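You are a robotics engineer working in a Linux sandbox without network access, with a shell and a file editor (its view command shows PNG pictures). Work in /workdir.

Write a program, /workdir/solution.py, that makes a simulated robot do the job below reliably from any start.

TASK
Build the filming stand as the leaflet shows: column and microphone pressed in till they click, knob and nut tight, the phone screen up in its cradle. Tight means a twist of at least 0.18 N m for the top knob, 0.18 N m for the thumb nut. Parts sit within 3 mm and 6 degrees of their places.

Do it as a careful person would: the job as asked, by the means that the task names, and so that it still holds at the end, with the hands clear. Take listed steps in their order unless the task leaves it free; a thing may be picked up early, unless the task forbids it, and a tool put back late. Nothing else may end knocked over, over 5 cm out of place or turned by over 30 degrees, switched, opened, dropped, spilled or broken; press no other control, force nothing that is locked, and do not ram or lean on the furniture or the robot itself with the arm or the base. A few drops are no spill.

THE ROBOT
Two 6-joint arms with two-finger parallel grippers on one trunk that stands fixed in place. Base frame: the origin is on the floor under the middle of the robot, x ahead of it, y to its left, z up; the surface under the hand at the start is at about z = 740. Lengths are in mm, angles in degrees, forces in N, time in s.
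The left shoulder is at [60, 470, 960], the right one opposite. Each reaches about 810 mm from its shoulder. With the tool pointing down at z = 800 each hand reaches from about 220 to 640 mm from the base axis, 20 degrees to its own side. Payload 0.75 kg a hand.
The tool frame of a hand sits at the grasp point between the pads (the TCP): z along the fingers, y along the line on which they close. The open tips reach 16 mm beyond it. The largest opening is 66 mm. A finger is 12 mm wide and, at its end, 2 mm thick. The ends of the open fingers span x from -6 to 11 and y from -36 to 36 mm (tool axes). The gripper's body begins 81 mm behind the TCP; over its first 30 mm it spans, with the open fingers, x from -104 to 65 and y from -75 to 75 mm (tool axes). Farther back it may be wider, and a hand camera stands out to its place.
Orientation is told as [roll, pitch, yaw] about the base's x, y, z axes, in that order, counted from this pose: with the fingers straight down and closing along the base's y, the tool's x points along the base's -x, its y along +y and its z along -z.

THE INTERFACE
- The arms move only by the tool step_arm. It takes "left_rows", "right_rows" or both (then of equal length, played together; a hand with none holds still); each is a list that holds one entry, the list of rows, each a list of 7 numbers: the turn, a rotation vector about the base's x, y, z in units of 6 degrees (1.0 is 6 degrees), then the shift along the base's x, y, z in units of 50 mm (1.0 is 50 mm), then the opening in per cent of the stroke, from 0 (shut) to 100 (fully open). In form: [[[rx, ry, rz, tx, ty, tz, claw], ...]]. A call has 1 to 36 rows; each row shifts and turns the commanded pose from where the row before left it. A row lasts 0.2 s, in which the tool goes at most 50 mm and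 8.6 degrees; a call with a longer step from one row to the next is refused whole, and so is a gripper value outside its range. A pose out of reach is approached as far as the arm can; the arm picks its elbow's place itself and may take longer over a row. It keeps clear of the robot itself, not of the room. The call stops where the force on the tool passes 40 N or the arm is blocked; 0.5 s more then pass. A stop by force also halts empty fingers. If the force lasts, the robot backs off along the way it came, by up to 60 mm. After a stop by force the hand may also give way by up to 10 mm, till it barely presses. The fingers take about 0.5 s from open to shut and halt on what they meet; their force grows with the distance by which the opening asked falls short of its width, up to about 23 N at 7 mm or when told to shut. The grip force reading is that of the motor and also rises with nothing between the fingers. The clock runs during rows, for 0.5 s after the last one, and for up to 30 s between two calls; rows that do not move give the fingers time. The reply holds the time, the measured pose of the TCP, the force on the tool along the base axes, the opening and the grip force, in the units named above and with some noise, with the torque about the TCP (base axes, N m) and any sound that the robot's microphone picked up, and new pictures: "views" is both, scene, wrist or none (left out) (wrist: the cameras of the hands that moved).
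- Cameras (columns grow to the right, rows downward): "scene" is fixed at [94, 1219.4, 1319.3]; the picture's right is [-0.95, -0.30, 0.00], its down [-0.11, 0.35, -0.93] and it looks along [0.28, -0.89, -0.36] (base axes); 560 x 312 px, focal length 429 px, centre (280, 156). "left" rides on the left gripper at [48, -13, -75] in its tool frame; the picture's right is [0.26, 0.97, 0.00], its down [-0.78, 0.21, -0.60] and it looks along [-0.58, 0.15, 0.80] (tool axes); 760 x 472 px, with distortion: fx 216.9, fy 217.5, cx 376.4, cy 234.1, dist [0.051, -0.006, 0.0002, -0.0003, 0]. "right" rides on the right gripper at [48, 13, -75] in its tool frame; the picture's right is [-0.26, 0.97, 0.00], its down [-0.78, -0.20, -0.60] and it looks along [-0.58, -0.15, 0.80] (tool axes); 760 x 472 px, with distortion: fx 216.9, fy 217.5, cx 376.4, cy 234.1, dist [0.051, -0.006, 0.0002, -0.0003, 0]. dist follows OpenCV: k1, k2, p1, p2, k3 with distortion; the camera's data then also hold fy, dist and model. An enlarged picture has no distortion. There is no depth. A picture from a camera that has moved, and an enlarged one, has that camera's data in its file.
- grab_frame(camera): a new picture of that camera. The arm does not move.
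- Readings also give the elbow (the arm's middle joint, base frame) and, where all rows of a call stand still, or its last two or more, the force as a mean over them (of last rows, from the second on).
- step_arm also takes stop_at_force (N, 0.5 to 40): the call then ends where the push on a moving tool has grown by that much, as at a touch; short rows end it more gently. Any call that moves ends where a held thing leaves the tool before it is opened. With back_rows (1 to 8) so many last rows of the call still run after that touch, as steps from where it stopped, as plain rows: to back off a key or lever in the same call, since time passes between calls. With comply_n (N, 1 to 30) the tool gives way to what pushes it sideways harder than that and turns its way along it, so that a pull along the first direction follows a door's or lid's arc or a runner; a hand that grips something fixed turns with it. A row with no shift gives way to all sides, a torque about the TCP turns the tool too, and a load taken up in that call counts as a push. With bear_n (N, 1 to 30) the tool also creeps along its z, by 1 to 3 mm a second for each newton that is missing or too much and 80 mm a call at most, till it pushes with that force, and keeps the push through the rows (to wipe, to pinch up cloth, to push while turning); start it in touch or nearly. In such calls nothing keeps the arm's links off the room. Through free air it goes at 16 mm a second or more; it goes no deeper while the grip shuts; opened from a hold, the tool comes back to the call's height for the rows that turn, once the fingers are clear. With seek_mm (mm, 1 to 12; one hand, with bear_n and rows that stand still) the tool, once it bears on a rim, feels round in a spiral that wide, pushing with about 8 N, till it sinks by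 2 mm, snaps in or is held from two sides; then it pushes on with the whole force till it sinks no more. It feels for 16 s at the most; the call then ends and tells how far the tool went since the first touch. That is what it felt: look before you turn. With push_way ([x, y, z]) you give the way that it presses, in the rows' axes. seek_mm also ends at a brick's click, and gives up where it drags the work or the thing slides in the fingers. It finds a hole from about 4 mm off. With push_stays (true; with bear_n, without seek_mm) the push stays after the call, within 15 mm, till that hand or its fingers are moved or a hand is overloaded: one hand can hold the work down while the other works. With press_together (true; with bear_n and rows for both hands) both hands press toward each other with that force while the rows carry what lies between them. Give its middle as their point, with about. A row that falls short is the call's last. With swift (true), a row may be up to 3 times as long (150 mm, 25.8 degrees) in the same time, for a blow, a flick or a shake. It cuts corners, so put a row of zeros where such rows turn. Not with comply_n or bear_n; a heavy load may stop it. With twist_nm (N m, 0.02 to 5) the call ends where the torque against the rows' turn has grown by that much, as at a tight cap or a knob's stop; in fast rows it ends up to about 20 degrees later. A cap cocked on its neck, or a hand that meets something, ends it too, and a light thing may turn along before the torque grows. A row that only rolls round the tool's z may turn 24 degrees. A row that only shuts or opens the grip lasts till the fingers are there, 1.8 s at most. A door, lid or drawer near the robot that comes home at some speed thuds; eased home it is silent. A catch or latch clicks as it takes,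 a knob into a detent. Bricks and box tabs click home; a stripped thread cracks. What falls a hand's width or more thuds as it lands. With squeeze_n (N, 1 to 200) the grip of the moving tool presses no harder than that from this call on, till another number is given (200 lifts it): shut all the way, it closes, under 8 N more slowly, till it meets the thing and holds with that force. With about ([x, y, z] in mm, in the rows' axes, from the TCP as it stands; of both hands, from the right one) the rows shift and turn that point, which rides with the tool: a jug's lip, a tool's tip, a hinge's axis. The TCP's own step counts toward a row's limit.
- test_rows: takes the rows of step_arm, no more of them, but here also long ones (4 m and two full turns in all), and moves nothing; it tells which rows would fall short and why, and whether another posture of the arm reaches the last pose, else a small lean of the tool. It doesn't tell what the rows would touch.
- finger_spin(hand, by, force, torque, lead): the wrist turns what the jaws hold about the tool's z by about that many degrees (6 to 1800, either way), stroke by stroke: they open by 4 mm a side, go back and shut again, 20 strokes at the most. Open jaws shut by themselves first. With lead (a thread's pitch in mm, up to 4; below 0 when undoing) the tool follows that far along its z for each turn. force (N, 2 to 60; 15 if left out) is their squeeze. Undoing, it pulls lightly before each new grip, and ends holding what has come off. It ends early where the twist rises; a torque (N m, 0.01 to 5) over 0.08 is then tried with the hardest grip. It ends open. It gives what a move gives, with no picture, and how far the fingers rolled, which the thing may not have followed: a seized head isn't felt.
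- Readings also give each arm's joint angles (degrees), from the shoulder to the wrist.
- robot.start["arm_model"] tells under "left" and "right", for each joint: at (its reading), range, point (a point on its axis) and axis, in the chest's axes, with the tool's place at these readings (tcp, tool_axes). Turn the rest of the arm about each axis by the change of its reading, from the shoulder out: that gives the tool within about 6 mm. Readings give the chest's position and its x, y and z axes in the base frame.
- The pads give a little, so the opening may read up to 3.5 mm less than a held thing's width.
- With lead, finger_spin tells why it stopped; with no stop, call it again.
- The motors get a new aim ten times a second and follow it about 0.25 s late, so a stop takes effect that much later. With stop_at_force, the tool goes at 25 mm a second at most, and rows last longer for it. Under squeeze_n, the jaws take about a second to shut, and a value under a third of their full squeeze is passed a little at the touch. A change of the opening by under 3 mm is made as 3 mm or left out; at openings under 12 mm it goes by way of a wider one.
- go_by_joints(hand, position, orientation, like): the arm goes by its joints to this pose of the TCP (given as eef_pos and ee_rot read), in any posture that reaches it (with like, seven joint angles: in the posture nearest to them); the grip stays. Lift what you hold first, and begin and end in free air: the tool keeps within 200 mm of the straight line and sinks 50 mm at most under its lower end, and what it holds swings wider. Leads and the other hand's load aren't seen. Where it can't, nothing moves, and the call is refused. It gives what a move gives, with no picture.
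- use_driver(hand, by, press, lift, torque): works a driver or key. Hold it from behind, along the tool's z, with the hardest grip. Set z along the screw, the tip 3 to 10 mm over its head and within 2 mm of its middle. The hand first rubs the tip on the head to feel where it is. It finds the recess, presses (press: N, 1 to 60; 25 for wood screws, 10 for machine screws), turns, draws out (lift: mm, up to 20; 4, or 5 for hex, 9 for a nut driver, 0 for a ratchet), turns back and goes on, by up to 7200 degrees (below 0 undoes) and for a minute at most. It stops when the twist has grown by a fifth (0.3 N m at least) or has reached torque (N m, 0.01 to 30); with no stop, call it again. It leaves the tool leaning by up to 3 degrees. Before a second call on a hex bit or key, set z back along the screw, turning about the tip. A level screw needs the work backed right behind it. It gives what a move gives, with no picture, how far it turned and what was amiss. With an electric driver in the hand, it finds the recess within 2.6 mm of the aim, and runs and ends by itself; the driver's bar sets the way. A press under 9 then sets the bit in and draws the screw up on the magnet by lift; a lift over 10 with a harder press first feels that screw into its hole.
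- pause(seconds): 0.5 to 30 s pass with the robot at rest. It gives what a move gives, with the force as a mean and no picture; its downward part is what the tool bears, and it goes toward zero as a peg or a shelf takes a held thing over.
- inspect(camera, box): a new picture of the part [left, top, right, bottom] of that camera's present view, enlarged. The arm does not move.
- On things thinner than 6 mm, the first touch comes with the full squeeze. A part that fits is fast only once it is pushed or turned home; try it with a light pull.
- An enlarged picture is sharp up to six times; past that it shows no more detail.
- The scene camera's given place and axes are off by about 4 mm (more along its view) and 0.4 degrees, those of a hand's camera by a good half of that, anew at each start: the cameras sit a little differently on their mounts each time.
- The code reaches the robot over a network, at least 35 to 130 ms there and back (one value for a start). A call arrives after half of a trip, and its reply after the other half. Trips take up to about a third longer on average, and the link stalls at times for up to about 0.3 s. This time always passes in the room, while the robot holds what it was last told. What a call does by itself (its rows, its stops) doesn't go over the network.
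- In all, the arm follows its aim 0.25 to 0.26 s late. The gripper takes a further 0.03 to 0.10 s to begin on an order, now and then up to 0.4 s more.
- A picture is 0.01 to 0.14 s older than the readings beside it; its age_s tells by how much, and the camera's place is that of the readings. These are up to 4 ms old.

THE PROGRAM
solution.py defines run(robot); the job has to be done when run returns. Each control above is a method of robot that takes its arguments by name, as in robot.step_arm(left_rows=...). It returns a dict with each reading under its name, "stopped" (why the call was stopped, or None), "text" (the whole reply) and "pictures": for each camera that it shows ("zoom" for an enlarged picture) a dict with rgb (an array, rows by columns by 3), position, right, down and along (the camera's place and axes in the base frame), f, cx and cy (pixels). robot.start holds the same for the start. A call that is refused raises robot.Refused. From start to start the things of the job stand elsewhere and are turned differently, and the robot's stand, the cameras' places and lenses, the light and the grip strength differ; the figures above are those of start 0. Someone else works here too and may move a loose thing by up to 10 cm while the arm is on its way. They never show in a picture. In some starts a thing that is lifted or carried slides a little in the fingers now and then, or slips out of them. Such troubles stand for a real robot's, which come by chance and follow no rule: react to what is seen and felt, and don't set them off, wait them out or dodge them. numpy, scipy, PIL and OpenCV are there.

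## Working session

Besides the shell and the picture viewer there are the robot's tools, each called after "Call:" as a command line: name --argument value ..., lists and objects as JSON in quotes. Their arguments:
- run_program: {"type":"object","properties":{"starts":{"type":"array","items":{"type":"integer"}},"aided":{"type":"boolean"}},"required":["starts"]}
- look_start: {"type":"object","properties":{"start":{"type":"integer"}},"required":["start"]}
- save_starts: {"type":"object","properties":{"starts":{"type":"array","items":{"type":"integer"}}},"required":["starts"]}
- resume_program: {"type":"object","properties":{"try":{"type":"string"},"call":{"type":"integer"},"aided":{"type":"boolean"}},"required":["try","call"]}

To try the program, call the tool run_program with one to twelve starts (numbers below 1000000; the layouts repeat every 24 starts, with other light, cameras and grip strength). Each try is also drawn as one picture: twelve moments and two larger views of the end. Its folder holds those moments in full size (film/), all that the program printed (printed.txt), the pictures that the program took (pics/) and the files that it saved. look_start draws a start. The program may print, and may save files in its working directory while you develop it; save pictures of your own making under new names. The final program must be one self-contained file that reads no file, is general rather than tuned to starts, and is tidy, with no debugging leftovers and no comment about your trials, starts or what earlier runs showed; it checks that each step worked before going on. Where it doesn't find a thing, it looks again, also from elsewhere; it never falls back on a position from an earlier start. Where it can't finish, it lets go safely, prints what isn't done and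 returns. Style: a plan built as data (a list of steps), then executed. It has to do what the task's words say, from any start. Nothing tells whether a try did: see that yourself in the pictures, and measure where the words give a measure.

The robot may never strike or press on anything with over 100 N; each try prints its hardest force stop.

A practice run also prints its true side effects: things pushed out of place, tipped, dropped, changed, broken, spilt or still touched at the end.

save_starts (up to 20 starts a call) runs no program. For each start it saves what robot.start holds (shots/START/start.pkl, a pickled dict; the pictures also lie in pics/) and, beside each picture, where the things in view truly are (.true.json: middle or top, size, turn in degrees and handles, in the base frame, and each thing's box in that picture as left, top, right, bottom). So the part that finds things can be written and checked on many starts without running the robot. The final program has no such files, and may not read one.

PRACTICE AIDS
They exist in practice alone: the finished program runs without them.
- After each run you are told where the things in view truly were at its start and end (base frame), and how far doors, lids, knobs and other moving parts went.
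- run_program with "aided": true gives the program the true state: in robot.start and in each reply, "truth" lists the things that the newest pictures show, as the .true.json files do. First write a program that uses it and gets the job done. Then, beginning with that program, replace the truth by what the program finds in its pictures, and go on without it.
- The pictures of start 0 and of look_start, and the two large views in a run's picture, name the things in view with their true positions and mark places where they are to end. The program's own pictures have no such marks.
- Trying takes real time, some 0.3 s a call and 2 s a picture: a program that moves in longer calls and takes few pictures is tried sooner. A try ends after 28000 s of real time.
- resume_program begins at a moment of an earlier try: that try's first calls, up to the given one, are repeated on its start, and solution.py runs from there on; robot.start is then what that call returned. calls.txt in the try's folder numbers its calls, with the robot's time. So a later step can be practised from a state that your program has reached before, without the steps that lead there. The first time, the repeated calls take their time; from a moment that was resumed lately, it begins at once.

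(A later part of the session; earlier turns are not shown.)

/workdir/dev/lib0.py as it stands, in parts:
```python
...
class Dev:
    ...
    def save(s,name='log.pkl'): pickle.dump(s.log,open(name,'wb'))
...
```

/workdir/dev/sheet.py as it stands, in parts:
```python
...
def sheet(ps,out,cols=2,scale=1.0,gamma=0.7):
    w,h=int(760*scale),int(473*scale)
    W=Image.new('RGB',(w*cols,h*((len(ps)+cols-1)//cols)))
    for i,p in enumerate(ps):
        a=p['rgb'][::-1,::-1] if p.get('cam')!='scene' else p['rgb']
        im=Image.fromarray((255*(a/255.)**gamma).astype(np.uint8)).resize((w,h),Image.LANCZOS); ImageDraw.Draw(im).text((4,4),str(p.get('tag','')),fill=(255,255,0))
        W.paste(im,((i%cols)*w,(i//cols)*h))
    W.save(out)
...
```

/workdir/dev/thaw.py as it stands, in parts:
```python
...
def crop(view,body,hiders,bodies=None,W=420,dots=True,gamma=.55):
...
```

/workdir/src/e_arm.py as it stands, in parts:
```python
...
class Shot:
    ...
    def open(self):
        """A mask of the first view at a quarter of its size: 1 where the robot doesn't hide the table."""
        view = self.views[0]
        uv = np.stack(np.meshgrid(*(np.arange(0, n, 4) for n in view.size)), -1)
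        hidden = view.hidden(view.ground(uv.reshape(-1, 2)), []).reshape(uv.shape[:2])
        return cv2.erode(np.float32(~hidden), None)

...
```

```bash
cd /workdir; python3 - <<'E'
from PIL import Image
ims=[Image.open(f'runs/031_start{s}/film.png').crop((0,630,640,900)) for s in (0,2,3,4,7,8,9,1)]
o=Image.new('RGB',(1280,1080)); [o.paste(i,(640*(k%2),270*(k//2))) for k,i in enumerate(ims)]; o.resize((1920,1620),Image.LANCZOS).save('dev/sheet.png')
E
```

```text
(no output)
```

View /workdir/dev/sheet.png

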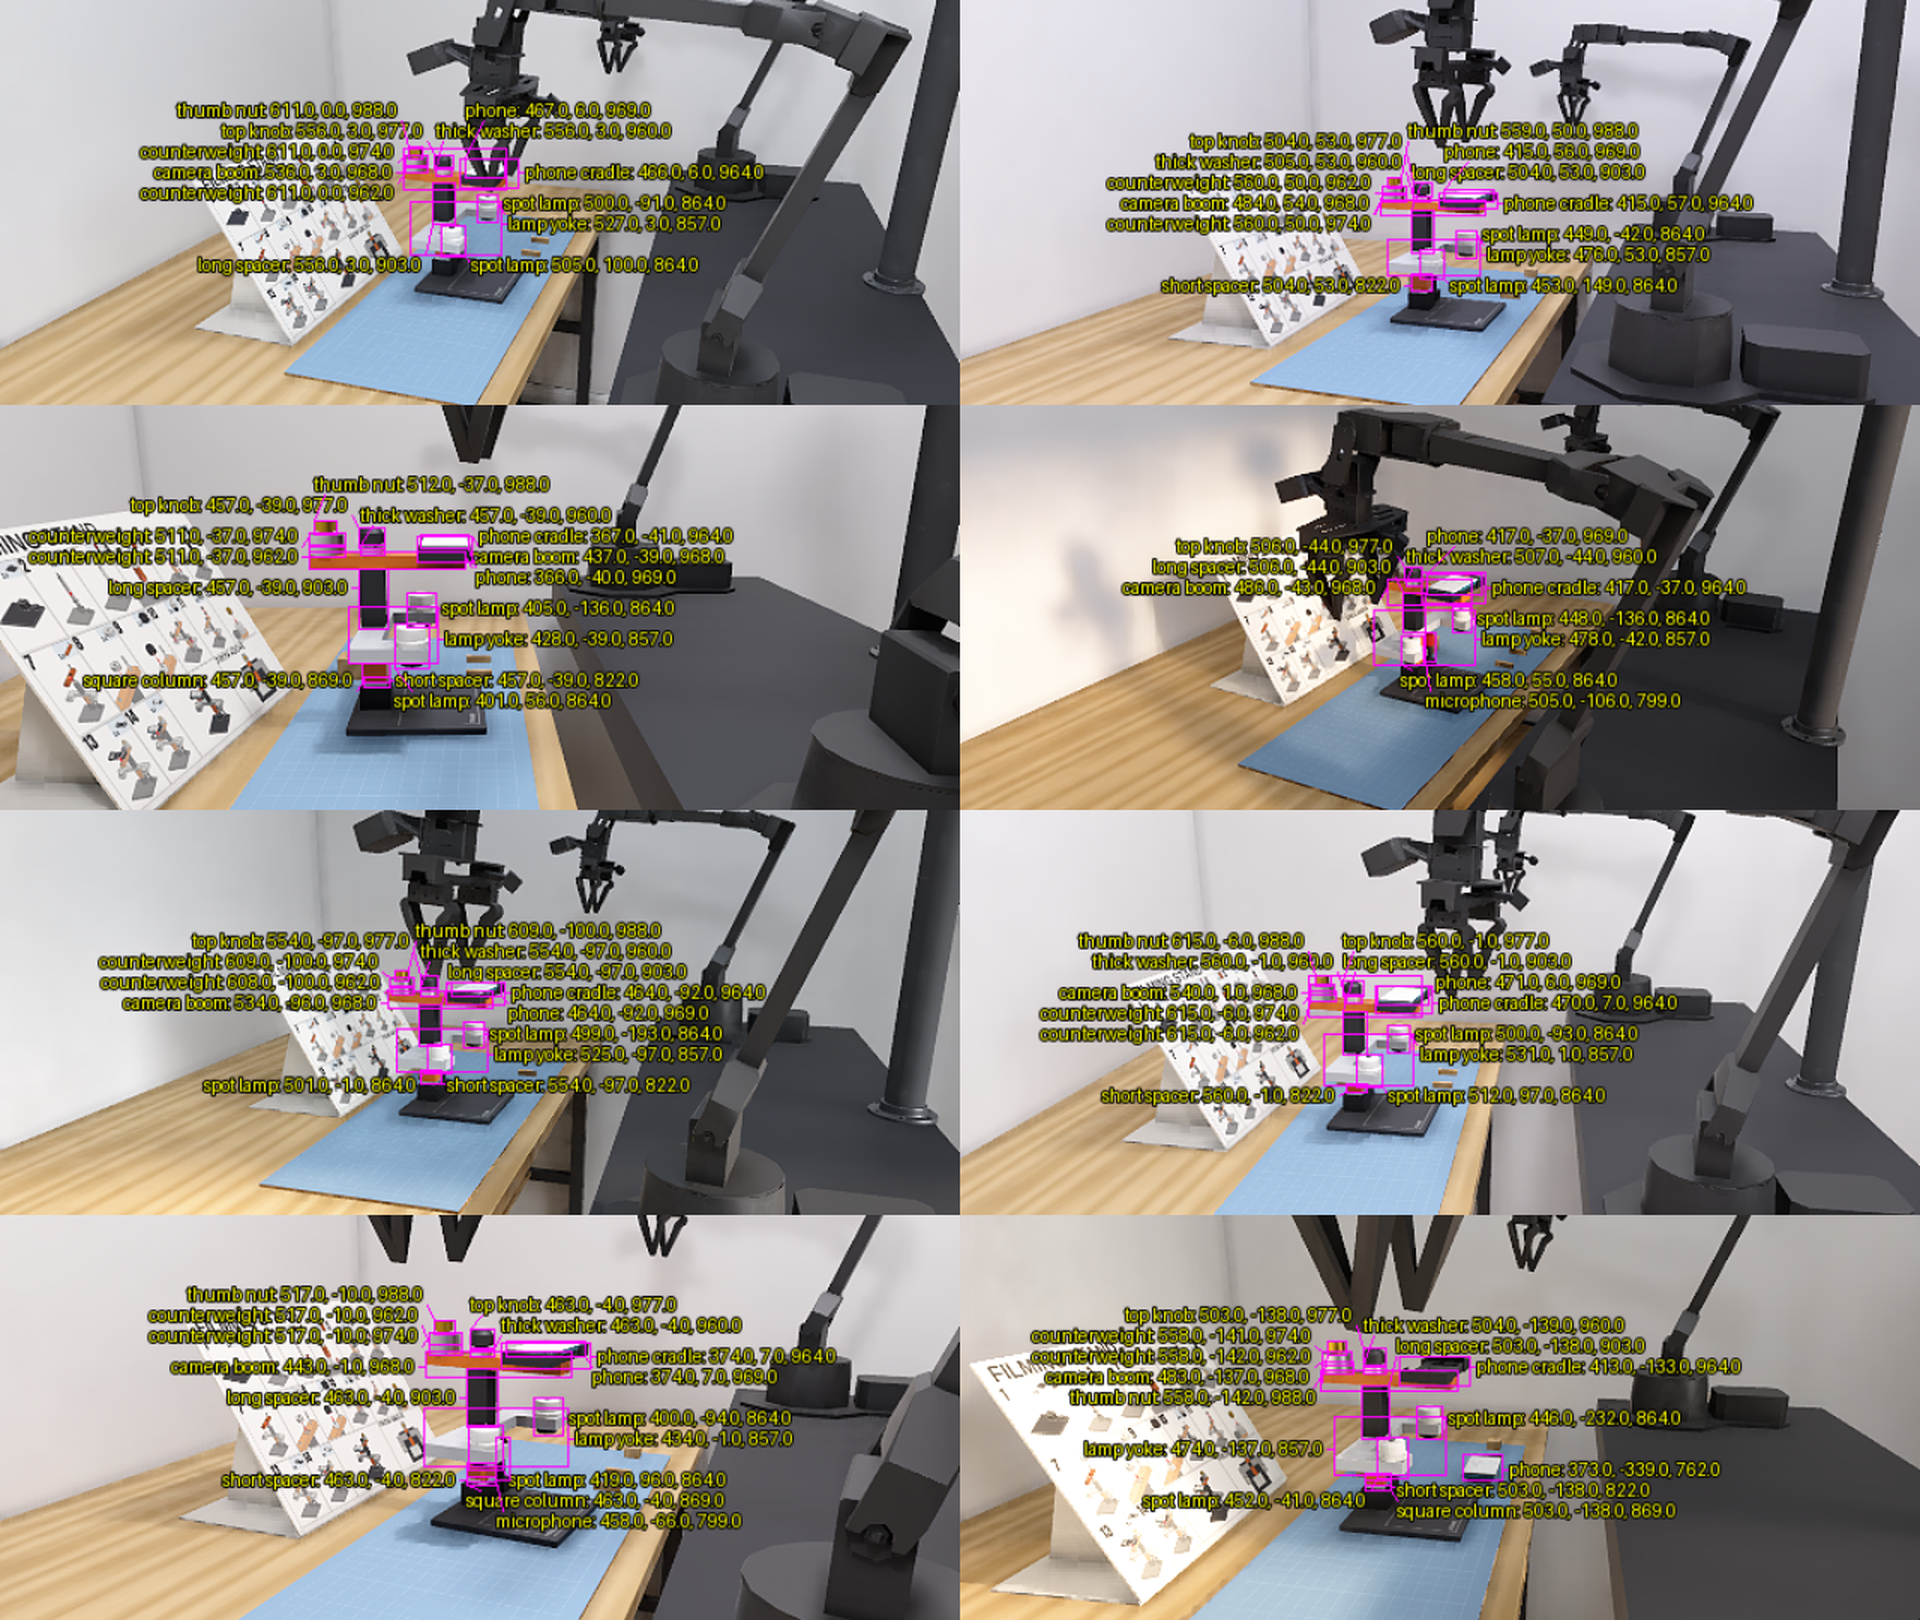

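```bash
cd /workdir && cp -r src old/src_ctx8 && wc -l src/*.py && cat src/e_arm.py
```

```text
   301 src/a_geom.py
   171 src/b_parts.py
   205 src/c_vision.py
    65 src/d_kin.py
   317 src/e_arm.py
    78 src/f_mat.py
   180 src/g_room.py
   188 src/h_search.py
   235 src/i_grasp.py
   165 src/j_scout.py
   126 src/k_fitting.py
   376 src/l_builder.py
    62 src/m_plan.py
  2469 total
# ---------------------------------------------------------------------------
# One arm: its readings, its calibration, its camera and its soft joints
# ---------------------------------------------------------------------------
PINCH = np.array([3.6, 0.0, 11.0])


class Trouble(Exception):
    """Something did not go as planned; the step may be tried again."""


class Blocked(Trouble):
    """There is no free way for an arm; it has not moved."""


def camera_pose(picture):
    axes = np.array([picture["right"], picture["down"], picture["along"]]).T
    return pose(picture["position"], Rotation.from_matrix(axes).as_matrix())


def orientation(angles):
    return pose(R=Rotation.from_euler("xyz", angles, degrees=True).as_matrix()) @ DOWN


class Shot:
    """Pictures from one posture of an arm, with a camera of their own that stays when the arm goes on."""

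    def __init__(self, arm, views):
        self.arm, self.q, self.views = arm, arm.q, views
        self.camera = Body("camera", None, arm.camera.world)
        blinders = [Body(body.name, body.shape, inv(self.camera.T) @ body.world, self.camera)
                    for body in arm.blinders + [arm.held] * bool(arm.held)]
        for view in views:
            view.camera, view.blinders = self.camera, blinders

    @cached_property
    def open(self):
        """A mask of the first view at a quarter of its size: 1 where the robot doesn't hide the table."""
        view = self.views[0]
        uv = np.stack(np.meshgrid(*(np.arange(0, n, 4) for n in view.size)), -1)
        hidden = view.hidden(view.ground(uv.reshape(-1, 2)), []).reshape(uv.shape[:2])
        return cv2.erode(np.float32(~hidden), None)

    def sees(self, point, hiders):
        view = self.views[0]
        return view.inside(view.project(point), 8) and not view.hidden(point[None], hiders)[0]


class Lag:
    """How far the aims of soft joints must lie from where they are to be. It is learnt as the arm moves.

    Its terms: three weights that make the arm sag, then each joint's dead band, then what is left over."""
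    STIFFNESS = np.radians([70, 300, 260, 58, 45, 12])

    def __init__(self):
        self.terms = np.array([16, 6, 2.1, 0.14, 0.72, 0.45, 0.2, 0.2, 0.1, 0, -0.1, 0.5, 0, -0.1, 0])
        self.doubt = np.diag([3, 1, 0.3, 0.05, 0.15, 0.12, 0.1, 0.1, 0.1, 0.1, 0.3, 0.5, 0.2, 0.2, 0.2]) ** 2

    def slopes(self, q, ways):
        sag = -weighing(q) / self.STIFFNESS[:, None]
        each = np.eye(6) + 0 * sag[..., :1]
        return np.concatenate([sag, each * np.asarray(ways)[..., None], each], -1)

    def aim(self, q, ways=0):
        """The aims for these postures, reached with the joints going these ways (-1 to 1)."""
        return q + self.slopes(q, ways) @ self.terms

    def learn(self, aim, q, ways, gone):
        """Takes in where an aim has brought the arm in free air, so many degrees from where it was."""
        back, slopes = np.linalg.inv(jacobian(q)), self.slopes(q, ways)
        wander = 0.25 * back[:, :3]
        self.doubt[9:, 9:] += (wander @ wander.T + np.eye(6) * 0.05 ** 2) * min(0.05 + gone / 12, 3)
        slack = 0.07 + (1 - np.abs(ways)) * (self.terms[3:9] + 0.2)
        noise = back @ np.diag([0.7] * 3 + [0.1] * 3) ** 2 @ back.T + np.diag(slack ** 2)
        surprise, spread = aim - self.aim(q, ways), slopes @ self.doubt @ slopes.T + noise
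        spread *= max(1, surprise @ np.linalg.solve(spread, surprise) / 30)
        gain = self.doubt @ slopes.T @ np.linalg.inv(spread)
        self.terms = self.terms + gain @ surprise
        self.terms[3:9] = self.terms[3:9].clip(0.03)
        self.doubt -= gain @ slopes @ self.doubt

    def reload(self):
        """The hand has taken up or let go of something."""
        self.doubt[2, 2] += 0.5 ** 2


class Arm:
    STROKE = 66.0
    # Standard deviations of the calibration's unknowns: the shoulder's pose, the joints' zeros, the camera's mount
    DOUBT = np.array([25, 25, 4, 0.7, 0.7, 3, 1.5, 0.7, 0.7, 3, 1.5, 4, 2, 2, 2, 0.25, 0.25, 0.25])

    def __init__(self, robot, side, pair):
        self.robot, self.side, self.pair = robot, side, pair
        pair.append(self)
        self.sign = 1 if side == "right" else -1
        self.signs = np.array([self.sign, 1, 1, self.sign, 1, self.sign])
        model, chest = robot.start["arm_model"][side], np.array(robot.start["chest position"])
        self.shoulder = pose(chest + model["point"][1])
        tool = pose(chest + model["tcp"], Rotation.from_matrix(np.array(model["tool_axes"]).T).as_matrix())
        self.told_mount = inv(tool) @ camera_pose(robot.start["pictures"][side])
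        self.lens = View(robot.start["pictures"][side], None)
        self.hand = Body("hand", palm_shape(self.sign))
        self.camera = Body("camera", None, self.told_mount, self.hand)
        self.fingers = [Body("finger", finger_shape(s), parent=self.hand) for s in (-1, 1)]
        self.links = [Body("upper arm", UPPER_ARM_SHAPE), Body("forearm", FOREARM_SHAPE)]
        self.told_root, self.errors, self.fixes = self.shoulder, np.zeros(18), []
        self.root, self.trim = self.shoulder, np.eye(4)
        self.held, self.hold, self.clicks, self.lag = None, None, 0, Lag()
        self.read(robot.start)
        self.aim, self.opening = self.q.copy(), self.width

    @property
    def other(self):
        return next(arm for arm in self.pair if arm is not self)

    @property
    def bodies(self):
        return [self.hand, *self.fingers, *self.links] + [self.held] * bool(self.held)

    @property
    def blinders(self):
        """The robot's bodies that may hide something from this arm's camera."""
        return self.fingers + self.other.bodies

    # Readings and calibration

    def read(self, reply):
        self.width, self.force = reply[self.side + "_width"], np.array(reply[self.side + "_contact_force"])
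        self.moment = np.array(reply[self.side + "_moment"])
        self.q = np.delete(reply[self.side + "_joint angles"], 2) * self.signs
        self.refine(shifted(orientation(reply[self.side + "_ee_rot"]), reply[self.side + "_eef_pos"]), 0.1)

    def refine(self, tool, turn_noise):
        """Sharpens the joint readings by a reading of the tool's pose and moves the arm's bodies there."""
        J, weights = jacobian(self.q), 1 / np.array([0.07] * 3 + [turn_noise] * 3) ** 2
        miss = gap(self.shoulder @ tool_pose(self.q), tool)
        self.q = self.q + np.linalg.solve(J.T @ (J * weights[:, None]) + np.eye(6) / 0.2 ** 2, J.T @ (weights * miss))
        self.update()

    def update(self):
        chain = self.frames(self.q)
        self.links[0].T, self.links[1].T, self.hand.T = chain[1], chain[2], chain[-1]
        for finger, s in zip(self.fingers, (-1, 1)):
            finger.T = pose(Y * s * self.width / 2)

    def frames(self, q):
        *joints, tool = frames(np.asarray(q) + self.errors[6:12])
        return [self.root @ T for T in joints + [tool @ self.trim]]

    def joints(self, T):
        """The readings at which the tool truly is at T."""
        return joints_for(inv(self.root) @ T @ inv(self.trim)) - self.errors[6:12]

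    def movers(self, q, opening, load=None):
        """The arm's shapes with their poses in these postures; load is a shape with its pose in the hand."""
        chain = self.frames(np.atleast_2d(q))
        parts = [(self.hand.shape, np.eye(4))] + ([load] if load else [])
        parts += [(finger.shape, pose(Y * s * opening / 2)) for finger, s in zip(self.fingers, (-1, 1))]
        return [(shape, chain[-1] @ T) for shape, T in parts] + [(FOREARM_SHAPE, chain[2])]

    @property
    def load(self):
        return self.held and (self.held.shape, self.held.T)

    def camera_at(self, q, errors):
        return nudged(self.told_root, errors[:6]) @ tool_pose(q + errors[6:12]) @ nudged(self.told_mount, errors[12:])

    def camera_slopes(self, q):
        here = self.camera_at(q, self.errors)
        return np.stack([gap(here, self.camera_at(q, self.errors + 0.01 * step)) * 100 for step in np.eye(18)], -1)

    def calibrate(self):
        """Finds the errors that explain where the camera was seen to be: fixes of readings, pose and covariance."""
        for _ in range(4):
            H = np.diag(1 / self.DOUBT ** 2)
            g = -H @ self.errors
            if self.fixes:
                q, seen, spread = map(np.array, zip(*self.fixes))
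                weights = np.linalg.inv(spread + np.diag([0.3] * 3 + [0.08] * 3) ** 2)
                slopes, miss = self.camera_slopes(q), gap(self.camera_at(q, self.errors), seen)
                weights /= 1 + np.einsum("ni,nij,nj->n", miss, weights, miss)[:, None, None] / 100 * (_ > 1)
                H = H + np.einsum("nia,nij,njb->ab", slopes, weights, slopes)
                g = g + np.einsum("nia,nij,nj->a", slopes, weights, miss)
            self.errors = self.errors + np.linalg.solve(H, g)
        self.root, self.camera.T = nudged(self.told_root, self.errors[:6]), nudged(self.told_mount, self.errors[12:])
        self.trim = np.eye(4)
        self.update()

    def keep_trim(self):
        """Takes the hand's pose, as a fit has left it, for true till the next long move."""
        self.trim = self.trim @ inv(self.frames(self.q)[-1]) @ self.hand.T

    # Pictures

    def picture(self, points=None):
        """The camera's whole view, or an enlarged one of these points."""
        if points is None:
            picture = self.robot.grab_frame(camera=self.side)["pictures"][self.side]
        else:
            size = self.lens.size
            uv = self.lens.pixels(apply(inv(self.camera.world), points)).clip(0, size)
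            half = size / 2 * np.clip((np.ptp(uv, axis=0) / size).max() + 0.03, 1 / 6, 0.95)
            middle = ((uv.min(0) + uv.max(0)) / 2).clip(half, size - half)
            box = [int(v) for v in (*(middle - half), *(middle + half))]
            picture = self.robot.inspect(camera=self.side, box=box)["pictures"]["zoom"]
        self.refine(camera_pose(picture) @ inv(self.told_mount), 0.02)
        view = View(picture, self.camera)
        view.blinders = self.blinders
        return view

    # Motion

    def call(self, method, **arguments):
        try:
            reply = getattr(self.robot, method)(**arguments)
        except self.robot.Refused as refusal:
            raise Trouble(f"the {self.side} arm refused a move ({refusal})") from refusal
        for arm in self.pair:
            arm.read(reply)
        self.clicks += len(re.findall("snap|click", "".join(re.findall("heard:.*", reply["text"]))))
        return reply

    def sync(self):
        """In free air: gives the arm an aim that is known exactly, a little over where it is."""
        aim = self.lag.aim(self.q) - (0, 3, 0, 0, 0, 0)
        T = self.shoulder @ tool_pose(aim)
        angles = Rotation.from_matrix((T @ DOWN)[:3, :3]).as_euler("xyz", degrees=True)
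        with suppress(Trouble):
            reply = self.call("go_by_joints", hand=self.side, position=T[:3, 3].tolist(), orientation=angles.tolist(),
                              like=np.insert(aim * self.signs, 2, 0).tolist())
            self.aim = self.q.copy() if reply["stopped"] else aim

    def send(self, aims, openings=None):
        """Plays these joint aims, a row each, with these openings or with the one that the fingers have."""
        poses = tool_pose(np.vstack([self.aim, aims]))
        rows, openings = [], [self.opening] * len(aims) if openings is None else openings
        for step, self.opening in zip(gap(poses[:-1], poses[1:]), openings):
            n = int(max(norm(step[:3]) / 48, norm(step[3:]) / 8.3)) + 1
            claw = float(np.clip(100 * self.opening / self.STROKE, 0, 100))
            rows += [[*(step[3:] / 6 / n).tolist(), *(step[:3] / 50 / n).tolist(), claw]] * n
        for start in range(0, len(rows), 36):
            reply = self.call("step_arm", **{self.side + "_rows": [rows[start:start + 36]]})
            if reply["stopped"]:
                self.aim = self.q.copy()
                raise Trouble(f"the {self.side} arm was stopped ({reply['stopped']})")
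        self.aim = np.array(aims[-1])

    def follow(self, path, free=True, openings=None):
        """Goes through these postures, a row each. In free air the lag is learnt."""
        start = self.q
        if leeway(path).min() < min(leeway(start), 0) - 4:
            raise Trouble(f"the {self.side} arm can't reach that far")
        ways = np.clip(np.diff(np.vstack([start, path]), axis=0) / 0.04, -1, 1)
        aims = self.lag.aim(path, ways)
        self.send(np.vstack([aims, aims[-1]]), None if openings is None else [*openings, openings[-1]])
        if free:
            self.lag.learn(self.aim, self.q, ways[-1], norm((self.q - start) * (1, 1, 1, 0.5, 0.5, 0.2)))

    def trace(self, tools, pace, free=True):
        """Goes from the first of these poses through the others, at so many millimetres a row and no joint hurrying."""
        path, steps = self.joints(tools), np.linalg.norm(gap(tools[:-1], tools[1:]).reshape(-1, 2, 3), axis=2)
        rows = np.hstack([steps / (pace, min(0.75 * pace, 6)), np.abs(np.diff(path, axis=0)) / 7]).max(1)
        self.follow(paced(path, rows), free)

    def glide(self, goal, pace, free=True):
        """Goes straight to a pose."""
        self.trace(between(self.hand.T, goal, 12), pace, free)

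    def settle(self, goal, tolerance, tries, way=Z):
        """Comes to a pose afresh from that way till the tool lies within the tolerance across it; returns the miss."""
        q = self.joints(goal)
        run_up, least = self.joints(shifted(goal, 6 * way)) - q, np.array([0.15, 0.35, 0.4, 0.35, 0.35, 0.3])
        outward = np.where(way @ self.root[:3, :3] @ jacobian(q)[:3] < 0, -1, 1)
        run_up = np.where(np.abs(run_up) < least, outward * least, run_up)
        for _ in range(tries):
            self.follow(q + np.outer((1, 1, 0.5, 0), run_up))
            miss = apply(self.hand.T, PINCH) - apply(goal, PINCH)
            note("  try", miss, self.q - q, np.sign(run_up), q.round())
            if norm(np.cross(miss, way)) < tolerance and abs(miss @ way) < 1.6:
                break
        return miss

    def push(self, q, force):
        """How far beyond a posture the aim must lie for the fingertips to exert this force."""
        J, R = jacobian(q + self.errors[6:12]), self.root[:3, :3]
        torque = np.cross(self.hand.T[:3, :3] @ PINCH / 1000, force)
        return (np.degrees(J[:3].T @ (force @ R)) / 1000 + J[3:].T @ (torque @ R)) / Lag.STIFFNESS

    def bear_down(self, start, force):
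        """Presses down where the tool touched at the pose start, stirring a little; returns how far it had sunk."""
        sunk = (apply(start, PINCH) - apply(self.hand.T, PINCH))[2]
        q = self.joints(shifted(start, -sunk * Z))
        if leeway(q) < -8:
            raise Trouble(f"the {self.side} arm can't reach that far")
        aim = self.lag.aim(q, np.sign(self.push(q, -Z)))
        self.send([aim + self.push(q, push) for push in (*circle(2, -force, n=4), -force * Z)])
        return sunk

    def relax(self):
        """Stays where it is and presses no more."""
        self.send(np.linspace(self.aim, self.lag.aim(self.q), 4)[1:])

    def stroke(self, axis, start, angle, opening):
        """Turns the tool from the pose start clockwise about the z of a frame, opens it and goes back a little higher.

        Returns the torque that the turn met at its end."""
        tools = axis @ spin(2, np.linspace(0, -angle, int(angle / 3) + 2)) @ inv(axis) @ start
        tools = tools[:max(2, np.append(leeway(self.joints(tools)) > -3, False).argmin())]
        self.trace(shifted(tools, -Z), 8, free=False)
        lever = (self.hand.place - axis[:3, 3]) @ self.root[:3, :3] / 1000
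        torque = (self.moment + np.cross(lever, self.force))[2]
        note("stroke", torque, self.force, gap(tools[-1], self.hand.T).round(1), self.other.force, self.width)
        self.grip(opening)
        self.trace(shifted(tools, np.outer(np.minimum(np.arange(len(tools)), 2.5), Z))[::-1], 8)
        return torque

    def grip(self, opening):
        self.send([self.aim], [opening])
```

```bash
cd /workdir && cat src/l_builder.py src/m_plan.py
```

```text
# ---------------------------------------------------------------------------
# Handling parts
# ---------------------------------------------------------------------------
class Hands:
    def __init__(self, room, scout):
        self.room, self.scout, self.latest = room, scout, None

    @property
    def holder(self):
        return next((arm for arm in self.room.arms if arm.held), None)

    def approach(self, hold, goal):
        """Takes the tool of a hold to a pose, with the other arm out of its way."""
        arm, q, self.latest = hold.arm, hold.arm.joints(goal), hold
        postures = np.vstack([hold.postures, np.linspace(arm.q, np.nan_to_num(q), 6)])
        room = clearance(arm.movers(postures, Arm.STROKE, arm.load), arm.other.bodies, 40)
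        if room.min() > 25 or arm.other.hold:
            with suppress(Blocked):
                return self.room.travel(arm, q, hold.opening)
        if not arm.other.hold:
            self.scout.park(arm.other)
        self.room.travel(arm, q, hold.opening)

    def sight(self, arm, part, hold):
        """Measures afresh where a part lies that the open hand is near."""
        if part in self.room.built:
            merits = self.scout.study([arm], part, apply(part.world @ hold.grasp, PINCH), 45, (5, 3, 1.5, 0.8))
            found = merits[part] > FAIR_FIT
        else:
            found = self.scout.look_at(arm, part)
        if not found:
            raise Trouble(f"the {part.name} is not where it was")

    def reach_for(self, part, hold):
        """Brings the open fingers round a part."""
        arm = hold.arm
        self.approach(hold, shifted(part.world @ hold.grasp, BACK_OFF * hold.way))
        self.sight(arm, part, hold)
        goal, arm.hold = part.world @ hold.grasp, hold
        for distance, pace in ((22, 10), (8, 6), (0, 4)):
            arm.glide(shifted(goal, distance * hold.way), pace)
        if norm(apply(arm.hand.T, PINCH) - apply(goal, PINCH)) > 1.4:
            arm.settle(goal, 1.2, 3, hold.way)

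    def shut(self, arm):
        arm.grip(0)
        if abs(arm.width - arm.hold.width) > 4:
            raise Trouble(f"the {arm.hold.part.name} is not between the fingers")

    def withdraw(self, arm):
        """Lets go and draws the hand back."""
        hold, part = arm.hold, arm.held
        arm.relax()
        if part:
            part.attach(None)
            arm.held = None
            arm.lag.reload()
        arm.grip(hold.opening)
        arm.glide(shifted(arm.hand.T, BACK_OFF * hold.way), 8)
        arm.hold = None

    def pick(self, part, hold):
        arm, lift = hold.arm, self.room.lift_for(part)
        self.reach_for(part, hold)
        seen = apply(inv(arm.hand.T) @ part.world, hold.grasp[:3, 3])
        self.shut(arm)
        part.parent, part.T, arm.held = arm.hand, shifted(inv(hold.grasp), seen * (1, 0, 1)), part
        arm.lag.reload()
        arm.glide(shifted(arm.hand.T, lift * Z), 8)
        arm.hold = None

    def sits_right(self, hold):
        """Whether the held part lies in the fingers as the hold has it."""
        arm, part = hold.arm, hold.arm.held
        if arm.width < hold.width - 5 or not self.scout.look_at_load(arm):
            raise Trouble(f"the {part.name} has slipped")
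        slip = part.T @ hold.grasp
        return norm(apply(slip, PINCH) - PINCH) < 4.5 and norm(turn_of(slip)) < 8

    def carry(self, part, first, last, height):
        """Brings a part so high over its next place; returns False if it shifts in the fingers on the way."""
        picked = not first.arm.held
        if picked:
            self.pick(part, first)
        part.T = part.T @ first.grasp @ inv(last.grasp)
        if picked and not self.sits_right(last):
            return False
        self.approach(last, shifted(last.part.T @ inv(part.T), height * Z))
        return self.sits_right(last)

    def set_down(self, hold):
        arm, part = hold.arm, hold.arm.held
        goal, arm.hold = hold.part.T @ inv(part.T), hold
        arm.glide(shifted(goal, 8 * Z), 8)
        arm.glide(shifted(goal, -3 * Z), 3, free=False)
        self.withdraw(arm)
        part.T = hold.part.T
        if not self.scout.look_at(arm, part):
            raise Trouble(f"the {part.name} didn't stay where it was set down")

    def put_away(self, arm):
        """Sets down what an arm holds, wherever there is room."""
        part = arm.held
        holds = best_detour(part, [Held(arm)], [], self.room, self.room)[1]
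        if holds is None:
            raise Trouble(f"there is no room to set the {part.name} down")
        first, last = holds
        part.T = part.T @ first.grasp @ inv(last.grasp)
        self.approach(last, shifted(last.part.T @ inv(part.T), LIFT * Z))
        self.set_down(last)

    def touch(self, part, hold):
        """Lays the hand on a built part, ready to press; returns the tool's pose."""
        self.reach_for(part, hold)
        self.shut(hold.arm)
        if hold.width == 0:
            hold.arm.glide(shifted(hold.arm.hand.T, -6 * Z), 2, free=False)
        return hold.arm.hand.T

    def back_out(self, arm):
        """Frees an arm from whatever it was at, keeping what it still holds."""
        if arm.held and arm.width < 3:
            self.room.things.remove(arm.held)
            arm.held = None
        if arm.held and arm.hold:
            arm.glide(shifted(arm.hand.T, self.room.lift_for(arm.held, 0) * Z), 4, free=False)
        elif arm.hold:
            self.withdraw(arm)
        arm.hold = None
        arm.sync()


# ---------------------------------------------------------------------------
# Carrying out the steps
# ---------------------------------------------------------------------------
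class Builder:
    TWISTS = (105, 75, 50, 32, 20)

    def __init__(self, robot):
        arms = []
        for side in ("right", "left"):
            Arm(robot, side, arms)
        self.room = Room(arms)
        self.scout = Scout(robot, self.room)
        self.hands = Hands(self.room, self.scout)
        self.placed, self.watchers, self.foreseen, self.clicks = {}, arms, False, 0

    def carry_out(self, step):
        """Does a step; after any trouble it looks round afresh and tries again, another way."""
        self.room.shunned = []
        for attempt in range(6):
            try:
                if attempt:
                    self.recover()
                return getattr(self, step.action)(step)
            except Trouble as trouble:
                print(f"Trouble in '{step.action} {step.part}': {trouble}")
        raise Trouble(f"'{step.action} {step.part}' failed again and again")

    def stand_back(self):
        for action in (self.hands.back_out, self.scout.park):
            for arm in sorted(self.room.arms, key=lambda arm: -arm.hand.place[2]):
                with suppress(Trouble):
                    action(arm)

    def recover(self):
        hands = self.hands
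        self.room.shunned += [hands.latest] * bool(hands.latest)
        hands.latest, self.foreseen, self.watchers = None, False, []
        self.stand_back()
        self.scout.take_stock()
        if hands.holder and not self.scout.look_at_load(hands.holder):
            hands.put_away(hands.holder)

    def retire(self):
        """Leaves the hands empty and clear of the work."""
        self.stand_back()
        if self.hands.holder:
            with suppress(Trouble):
                self.hands.put_away(self.hands.holder)
            self.stand_back()

    # Fitting

    def seats(self, room, step, part, arms, grasps=None):
        return [Holds(room, arm, part, room.seat(step)[1], step.clear + 20, drop, step.twist, grasps)
                for arm in arms for drop in {0, step.drop}]

    def picks(self, room, part):
        return [Holds(room, arm, part, part.world, room.lift_for(part)) for arm in room.arms]

    def foresee(self, steps):
        """Sets aside the parts that the stand will hem in before their turn comes."""
        room, then = self.room, copy(self.room)
        then.things, then.built = list(room.things), list(room.built)
        for step in steps:
            if step.action != "fit" or step in self.placed:
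                continue
            for part in then.loose(step.part)[:1]:
                if norm(part.place - room.built[0].place) < 240:
                    before, after = (min(best_carry(p)[0] for p in self.picks(r, part)) for r in (room, then))
                    if after > max(before + 40, 70):
                        holds = best_detour(part, self.picks(room, part), self.seats(then, step, part, room.arms),
                                            room, then)[1]
                        note("ASIDE", part.name, before, after, holds and holds[1].part.place)
                        if holds:
                            if self.hands.carry(part, *holds, LIFT):
                                self.hands.set_down(holds[1])
                            else:
                                self.hands.put_away(holds[0].arm)
                then.things.remove(part)
            then.built.append(Body(step.part, SHAPES[step.part], then.seat(step)[1]))
            then.things.append(then.built[-1])
        self.foreseen = True

    def choose(self, step):
        """The part for a step, the two holds of its next leg and whether that leg ends in its seat."""
        room, holder = self.room, self.hands.holder
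        parts = [holder.held] if holder else room.loose(step.part)
        if not parts:
            raise Trouble(f"the {step.part} is nowhere to be seen")
        picks = {part: [Held(holder)] if holder else self.picks(room, part) for part in parts}
        seats = self.seats(room, step, parts[0], room.arms)
        direct = self.seats(room, step, parts[0], [holder], picks[parts[0]][0].grasps) if holder else seats
        options = [(*best_carry(a, b), part, True) for part in parts for a in picks[part] for b in direct
                   if a.arm is b.arm]
        for part in parts:
            if min(option[0] for option in options) > 130:
                cost, holds = best_detour(part, picks[part], seats, room, room)
                options.append((cost + 40, holds, part, False))
        _, holds, part, final = min(options, key=lambda option: option[0])
        if holds is None:
            raise Trouble(f"no hand can bring the {step.part} to its place")
        return part, holds, final

    def bring(self, step):
        """Takes the step's part one leg of its way: into its seat, or to where a better grip can be had."""
        hands, room = self.hands, self.room
        part, (first, last), final = self.choose(step)
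        if not hands.carry(part, first, last, step.clear + 20 if final else LIFT):
            return
        if not final:
            return hands.set_down(last)
        fitting = Fitting(self.scout, step, room.seat(step)[0], last)
        last.arm.hold, self.clicks = last, sum(arm.clicks for arm in room.arms)
        height = fitting.run()
        hands.withdraw(last.arm)
        part.parent, part.T = fitting.host, shifted(fitting.seat, height * Z)
        self.placed[step], self.scout.seats[part], self.watchers = part, part.T, fitting.watchers
        room.built.append(part)

    def is_seated(self, step):
        """Checks the part that was let go in a step. If it doesn't sit right, it counts as loose again."""
        part = self.placed[step]
        miss = self.scout.gauge(step, part, self.watchers)
        note("GAUGE", step.part, miss)
        if miss is not None and norm(miss[:2]) < 2.2 and miss[2] < step.proud + 2 and np.abs(miss[3:5]).max() < 4:
            self.scout.seats[part] = shifted(pose(step.seat), miss[2] * Z * (step.proud > 0))
            return True
        self.room.built.remove(self.placed.pop(step))
        part.attach(None)
        if miss is None:
            raise Trouble(f"the {step.part} is not in its seat")
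        return False

    def fit(self, step):
        hands = self.hands
        if hands.holder and hands.holder.held.name != step.part:
            hands.put_away(hands.holder)
        if not self.foreseen and not hands.holder:
            self.foresee(PLAN[PLAN.index(step):])
        for _ in range(7):
            if step not in self.placed:
                self.bring(step)
            if step in self.placed and self.is_seated(step):
                return
        raise Trouble(f"the {step.part} doesn't get to its seat")

    # Pressing and tightening

    def fitted(self, step):
        """The step before this one and the part that was fitted in it, which is checked afresh after a trouble."""
        fitting = PLAN[PLAN.index(step) - 1]
        if not self.watchers:
            self.fit(fitting)
        return fitting, self.placed[fitting]

    def press(self, step):
        """Presses a part down, harder and harder, till it clicks."""
        room, (fitting, part) = self.room, self.fitted(step)

        def clicked():
            return sum(arm.clicks for arm in room.arms) > self.clicks

        if not clicked():
            options = [Holds(room, arm, part, part.world, 0, grasps=grasps_of(part.name, True)) for arm in room.arms]
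            holds = min(map(best_carry, options), key=lambda option: option[0])[1]
            if holds is None:
                raise Trouble(f"no hand can press the {part.name}")
            arm, start = holds[0].arm, self.hands.touch(part, holds[0])
            for force in range(4, 32, 3):
                sunk = arm.bear_down(start, force)
                note("press", force, sunk, arm.force, arm.width)
                if clicked() or sunk > 10 or norm(arm.force) > 32:
                    break
            self.hands.withdraw(arm)
        if not clicked():
            raise Trouble(f"the {part.name} didn't click")
        part.T = self.scout.seats[part] = pose(fitting.seat)

    def choose_turn(self, part, seat, height):
        """A hold for turning a part, the angle of its strokes, and a hold by which the other hand steadies the base."""
        room, base, found = self.room, self.room.built[0], {}
        options = [(arm, twist) for arm in room.arms for twist in self.TWISTS]

        def surcharge(i):
            arm, twist = options[i]
            cost, turns = best_carry(Holds(room, arm, part, seat, height, twist=twist, margin=5))
            if turns is None:
                return np.inf
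            swept = [Body("arm", shape, T) for shape, poses in arm.movers(turns[0].postures[::2], turns[0].opening)
                     for T in poses]
            more, braces = best_carry(Holds(room, arm.other, base, base.world, 25, grasps=grasps_of("base", True),
                                            keep_off=swept))
            found[i] = turns[0], twist, braces and braces[0]
            return cost + more

        i = cheapest([3000 / twist for _, twist in options], surcharge, 40)
        if i is None:
            raise Trouble(f"no hand can turn the {part.name}")
        return found[i]

    def screw_down(self, fitting, part, hold, twist):
        """Turns a part stroke by stroke till it is down and has withstood the hardest grip for most of a turn."""
        arm, seat, lead = hold.arm, pose(fitting.seat), PITCH * twist / 360
        height, idle, withstood = part.T[2, 3] - seat[2, 3], [], 0

        def stroke():
            return arm.stroke(part.world, part.world @ hold.grasp, twist, hold.opening)

        idle += [stroke(), stroke()]
        for count in range(1, int((fitting.proud + 8) / lead)):
            self.hands.shut(arm)
            torque, height = stroke(), height - lead
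            part.T = self.scout.seats[part] = shifted(seat, max(height, 0) * Z)
            if height > 1:
                idle.append(torque)
                if count % int(2.5 / lead) == 0:
                    self.hands.sight(arm, part, hold)
                    height = part.T[2, 3] - seat[2, 3]
            elif height < 0.2 and torque > np.median(idle) + 0.08:
                withstood += twist
            note("screw", height, torque - np.median(idle), withstood)
            if withstood > 280:
                return
            if height < -3:
                break
        raise Trouble(f"the {part.name} doesn't get tight")

    def tighten(self, step):
        """Screws a part down while the other hand holds the base down."""
        room, hands, (fitting, part) = self.room, self.hands, self.fitted(step)
        hold, twist, brace = self.choose_turn(part, room.seat(fitting)[1], max(part.T[2, 3] - fitting.seat[2], 0))
        note("TURN", desc(hold), twist, desc(brace), apply(brace.grasp, PINCH), part.T[2, 3] - fitting.seat[2])
        start = hands.touch(room.built[0], brace)
        for force in (6, 12, 18):
            brace.arm.bear_down(start, force)
        hands.reach_for(part, hold)
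        self.screw_down(fitting, part, hold, twist)
        hands.withdraw(hold.arm)
        hands.withdraw(brace.arm)
        miss = self.scout.gauge(fitting, part, [hold.arm])
        note("GAUGE", miss)
        if miss is None or miss[2] > 1.2:
            raise Trouble(f"the {part.name} is not down on its seat")
        self.stand_back()
# ---------------------------------------------------------------------------
# The plan
# ---------------------------------------------------------------------------
LEAN = 7.0
CORNERS, ALL_ROUND, SIDES = (45, 135, 225, 315), tuple(range(0, 360, 45)), (90, 270)


@dataclass(frozen=True)
class Step:
    """An action with a part. To fit it is to bring it to its seat, a place in its host's frame.

    Coming down, it is free till clear mm over its seat and is guided from gate mm on. girth is half the width of the
    peg that it puts in (below 0: of the hole that it puts over a peg). It may be let go drop mm over its seat."""
    action: str
    part: str
    host: str = ""
    seat: tuple = ()
    gate: float = 0.0
    clear: float = 0.0
    girth: float = 0.0
    bearings: tuple = ALL_ROUND
    chamfered: bool = True
    drop: float = 0.0
    proud: float = 0.0
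    rocks: int = 2
    twist: float = 0.0
    span: float = 42.0


PLAN = [
    Step("fit", "column", "base", (*COLUMN_AT, 14), 27.6, 27.6, 14, CORNERS, False, proud=2.5),
    Step("press", "column"),
    Step("fit", "microphone", "base", (*MIC_AT, 15.8), 13.8, 13.8, 3, chamfered=False, proud=2.5),
    Step("press", "microphone"),
    Step("fit", "short spacer", "column", (0, 0, 33.8), 159.4, 184, -14, CORNERS, drop=45),
    Step("fit", "yoke", "column", (0, 0, 88.8), 104.4, 129, -14, CORNERS, rocks=8),
    Step("fit", "long spacer", "column", (0, 0, 104.8), 88.4, 113, -14, CORNERS, drop=35),
    Step("fit", "boom", "column", (0, 0, 179.8), 13.4, 38, -14, CORNERS, rocks=5),
    Step("fit", "washer", "column", (0, 0, 195.8), 21.9, 21.9, -4, drop=9),
    Step("fit", "knob", "column", (0, 0, 204.8), 12.9, 12.9, -4, proud=9, twist=20),
    Step("tighten", "knob"),
    Step("fit", "lamp", "yoke", (LAMP_HOLE[0], -LAMP_HOLE[1], -8), 23.7, 23.7, 14.5, chamfered=False),
    Step("fit", "lamp", "yoke", (*LAMP_HOLE, -8), 23.7, 23.7, 14.5, chamfered=False),
    Step("fit", "weight", "boom", (BOOM_STUD, 0, 15.8), 40.2, 40.2, -4, drop=27),
    Step("fit", "weight", "boom", (BOOM_STUD, 0, 27.8), 28.2, 28.2, -4, drop=15),
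    Step("fit", "nut", "boom", (BOOM_STUD, 0, 39.8), 16.2, 16.2, -4, proud=13, twist=20),
    Step("tighten", "nut"),
    Step("fit", "cradle", "boom", (CRADLE_AT, 0, 15.8), 5.7, 5.7, -4, SIDES, span=70),
    Step("fit", "phone", "cradle", (0, 0, 7.4), 6.9, 6.9, 25, (0, 180), span=70),
]


def run(robot):
    builder, left = Builder(robot), list(PLAN)
    try:
        builder.scout.survey()
        while left:
            builder.carry_out(left[0])
            left.pop(0)
    except Trouble as trouble:
        print(f"Giving up: {trouble}. Not done:", ", ".join(f"{step.action} {step.part}" for step in left))
    builder.retire()
```

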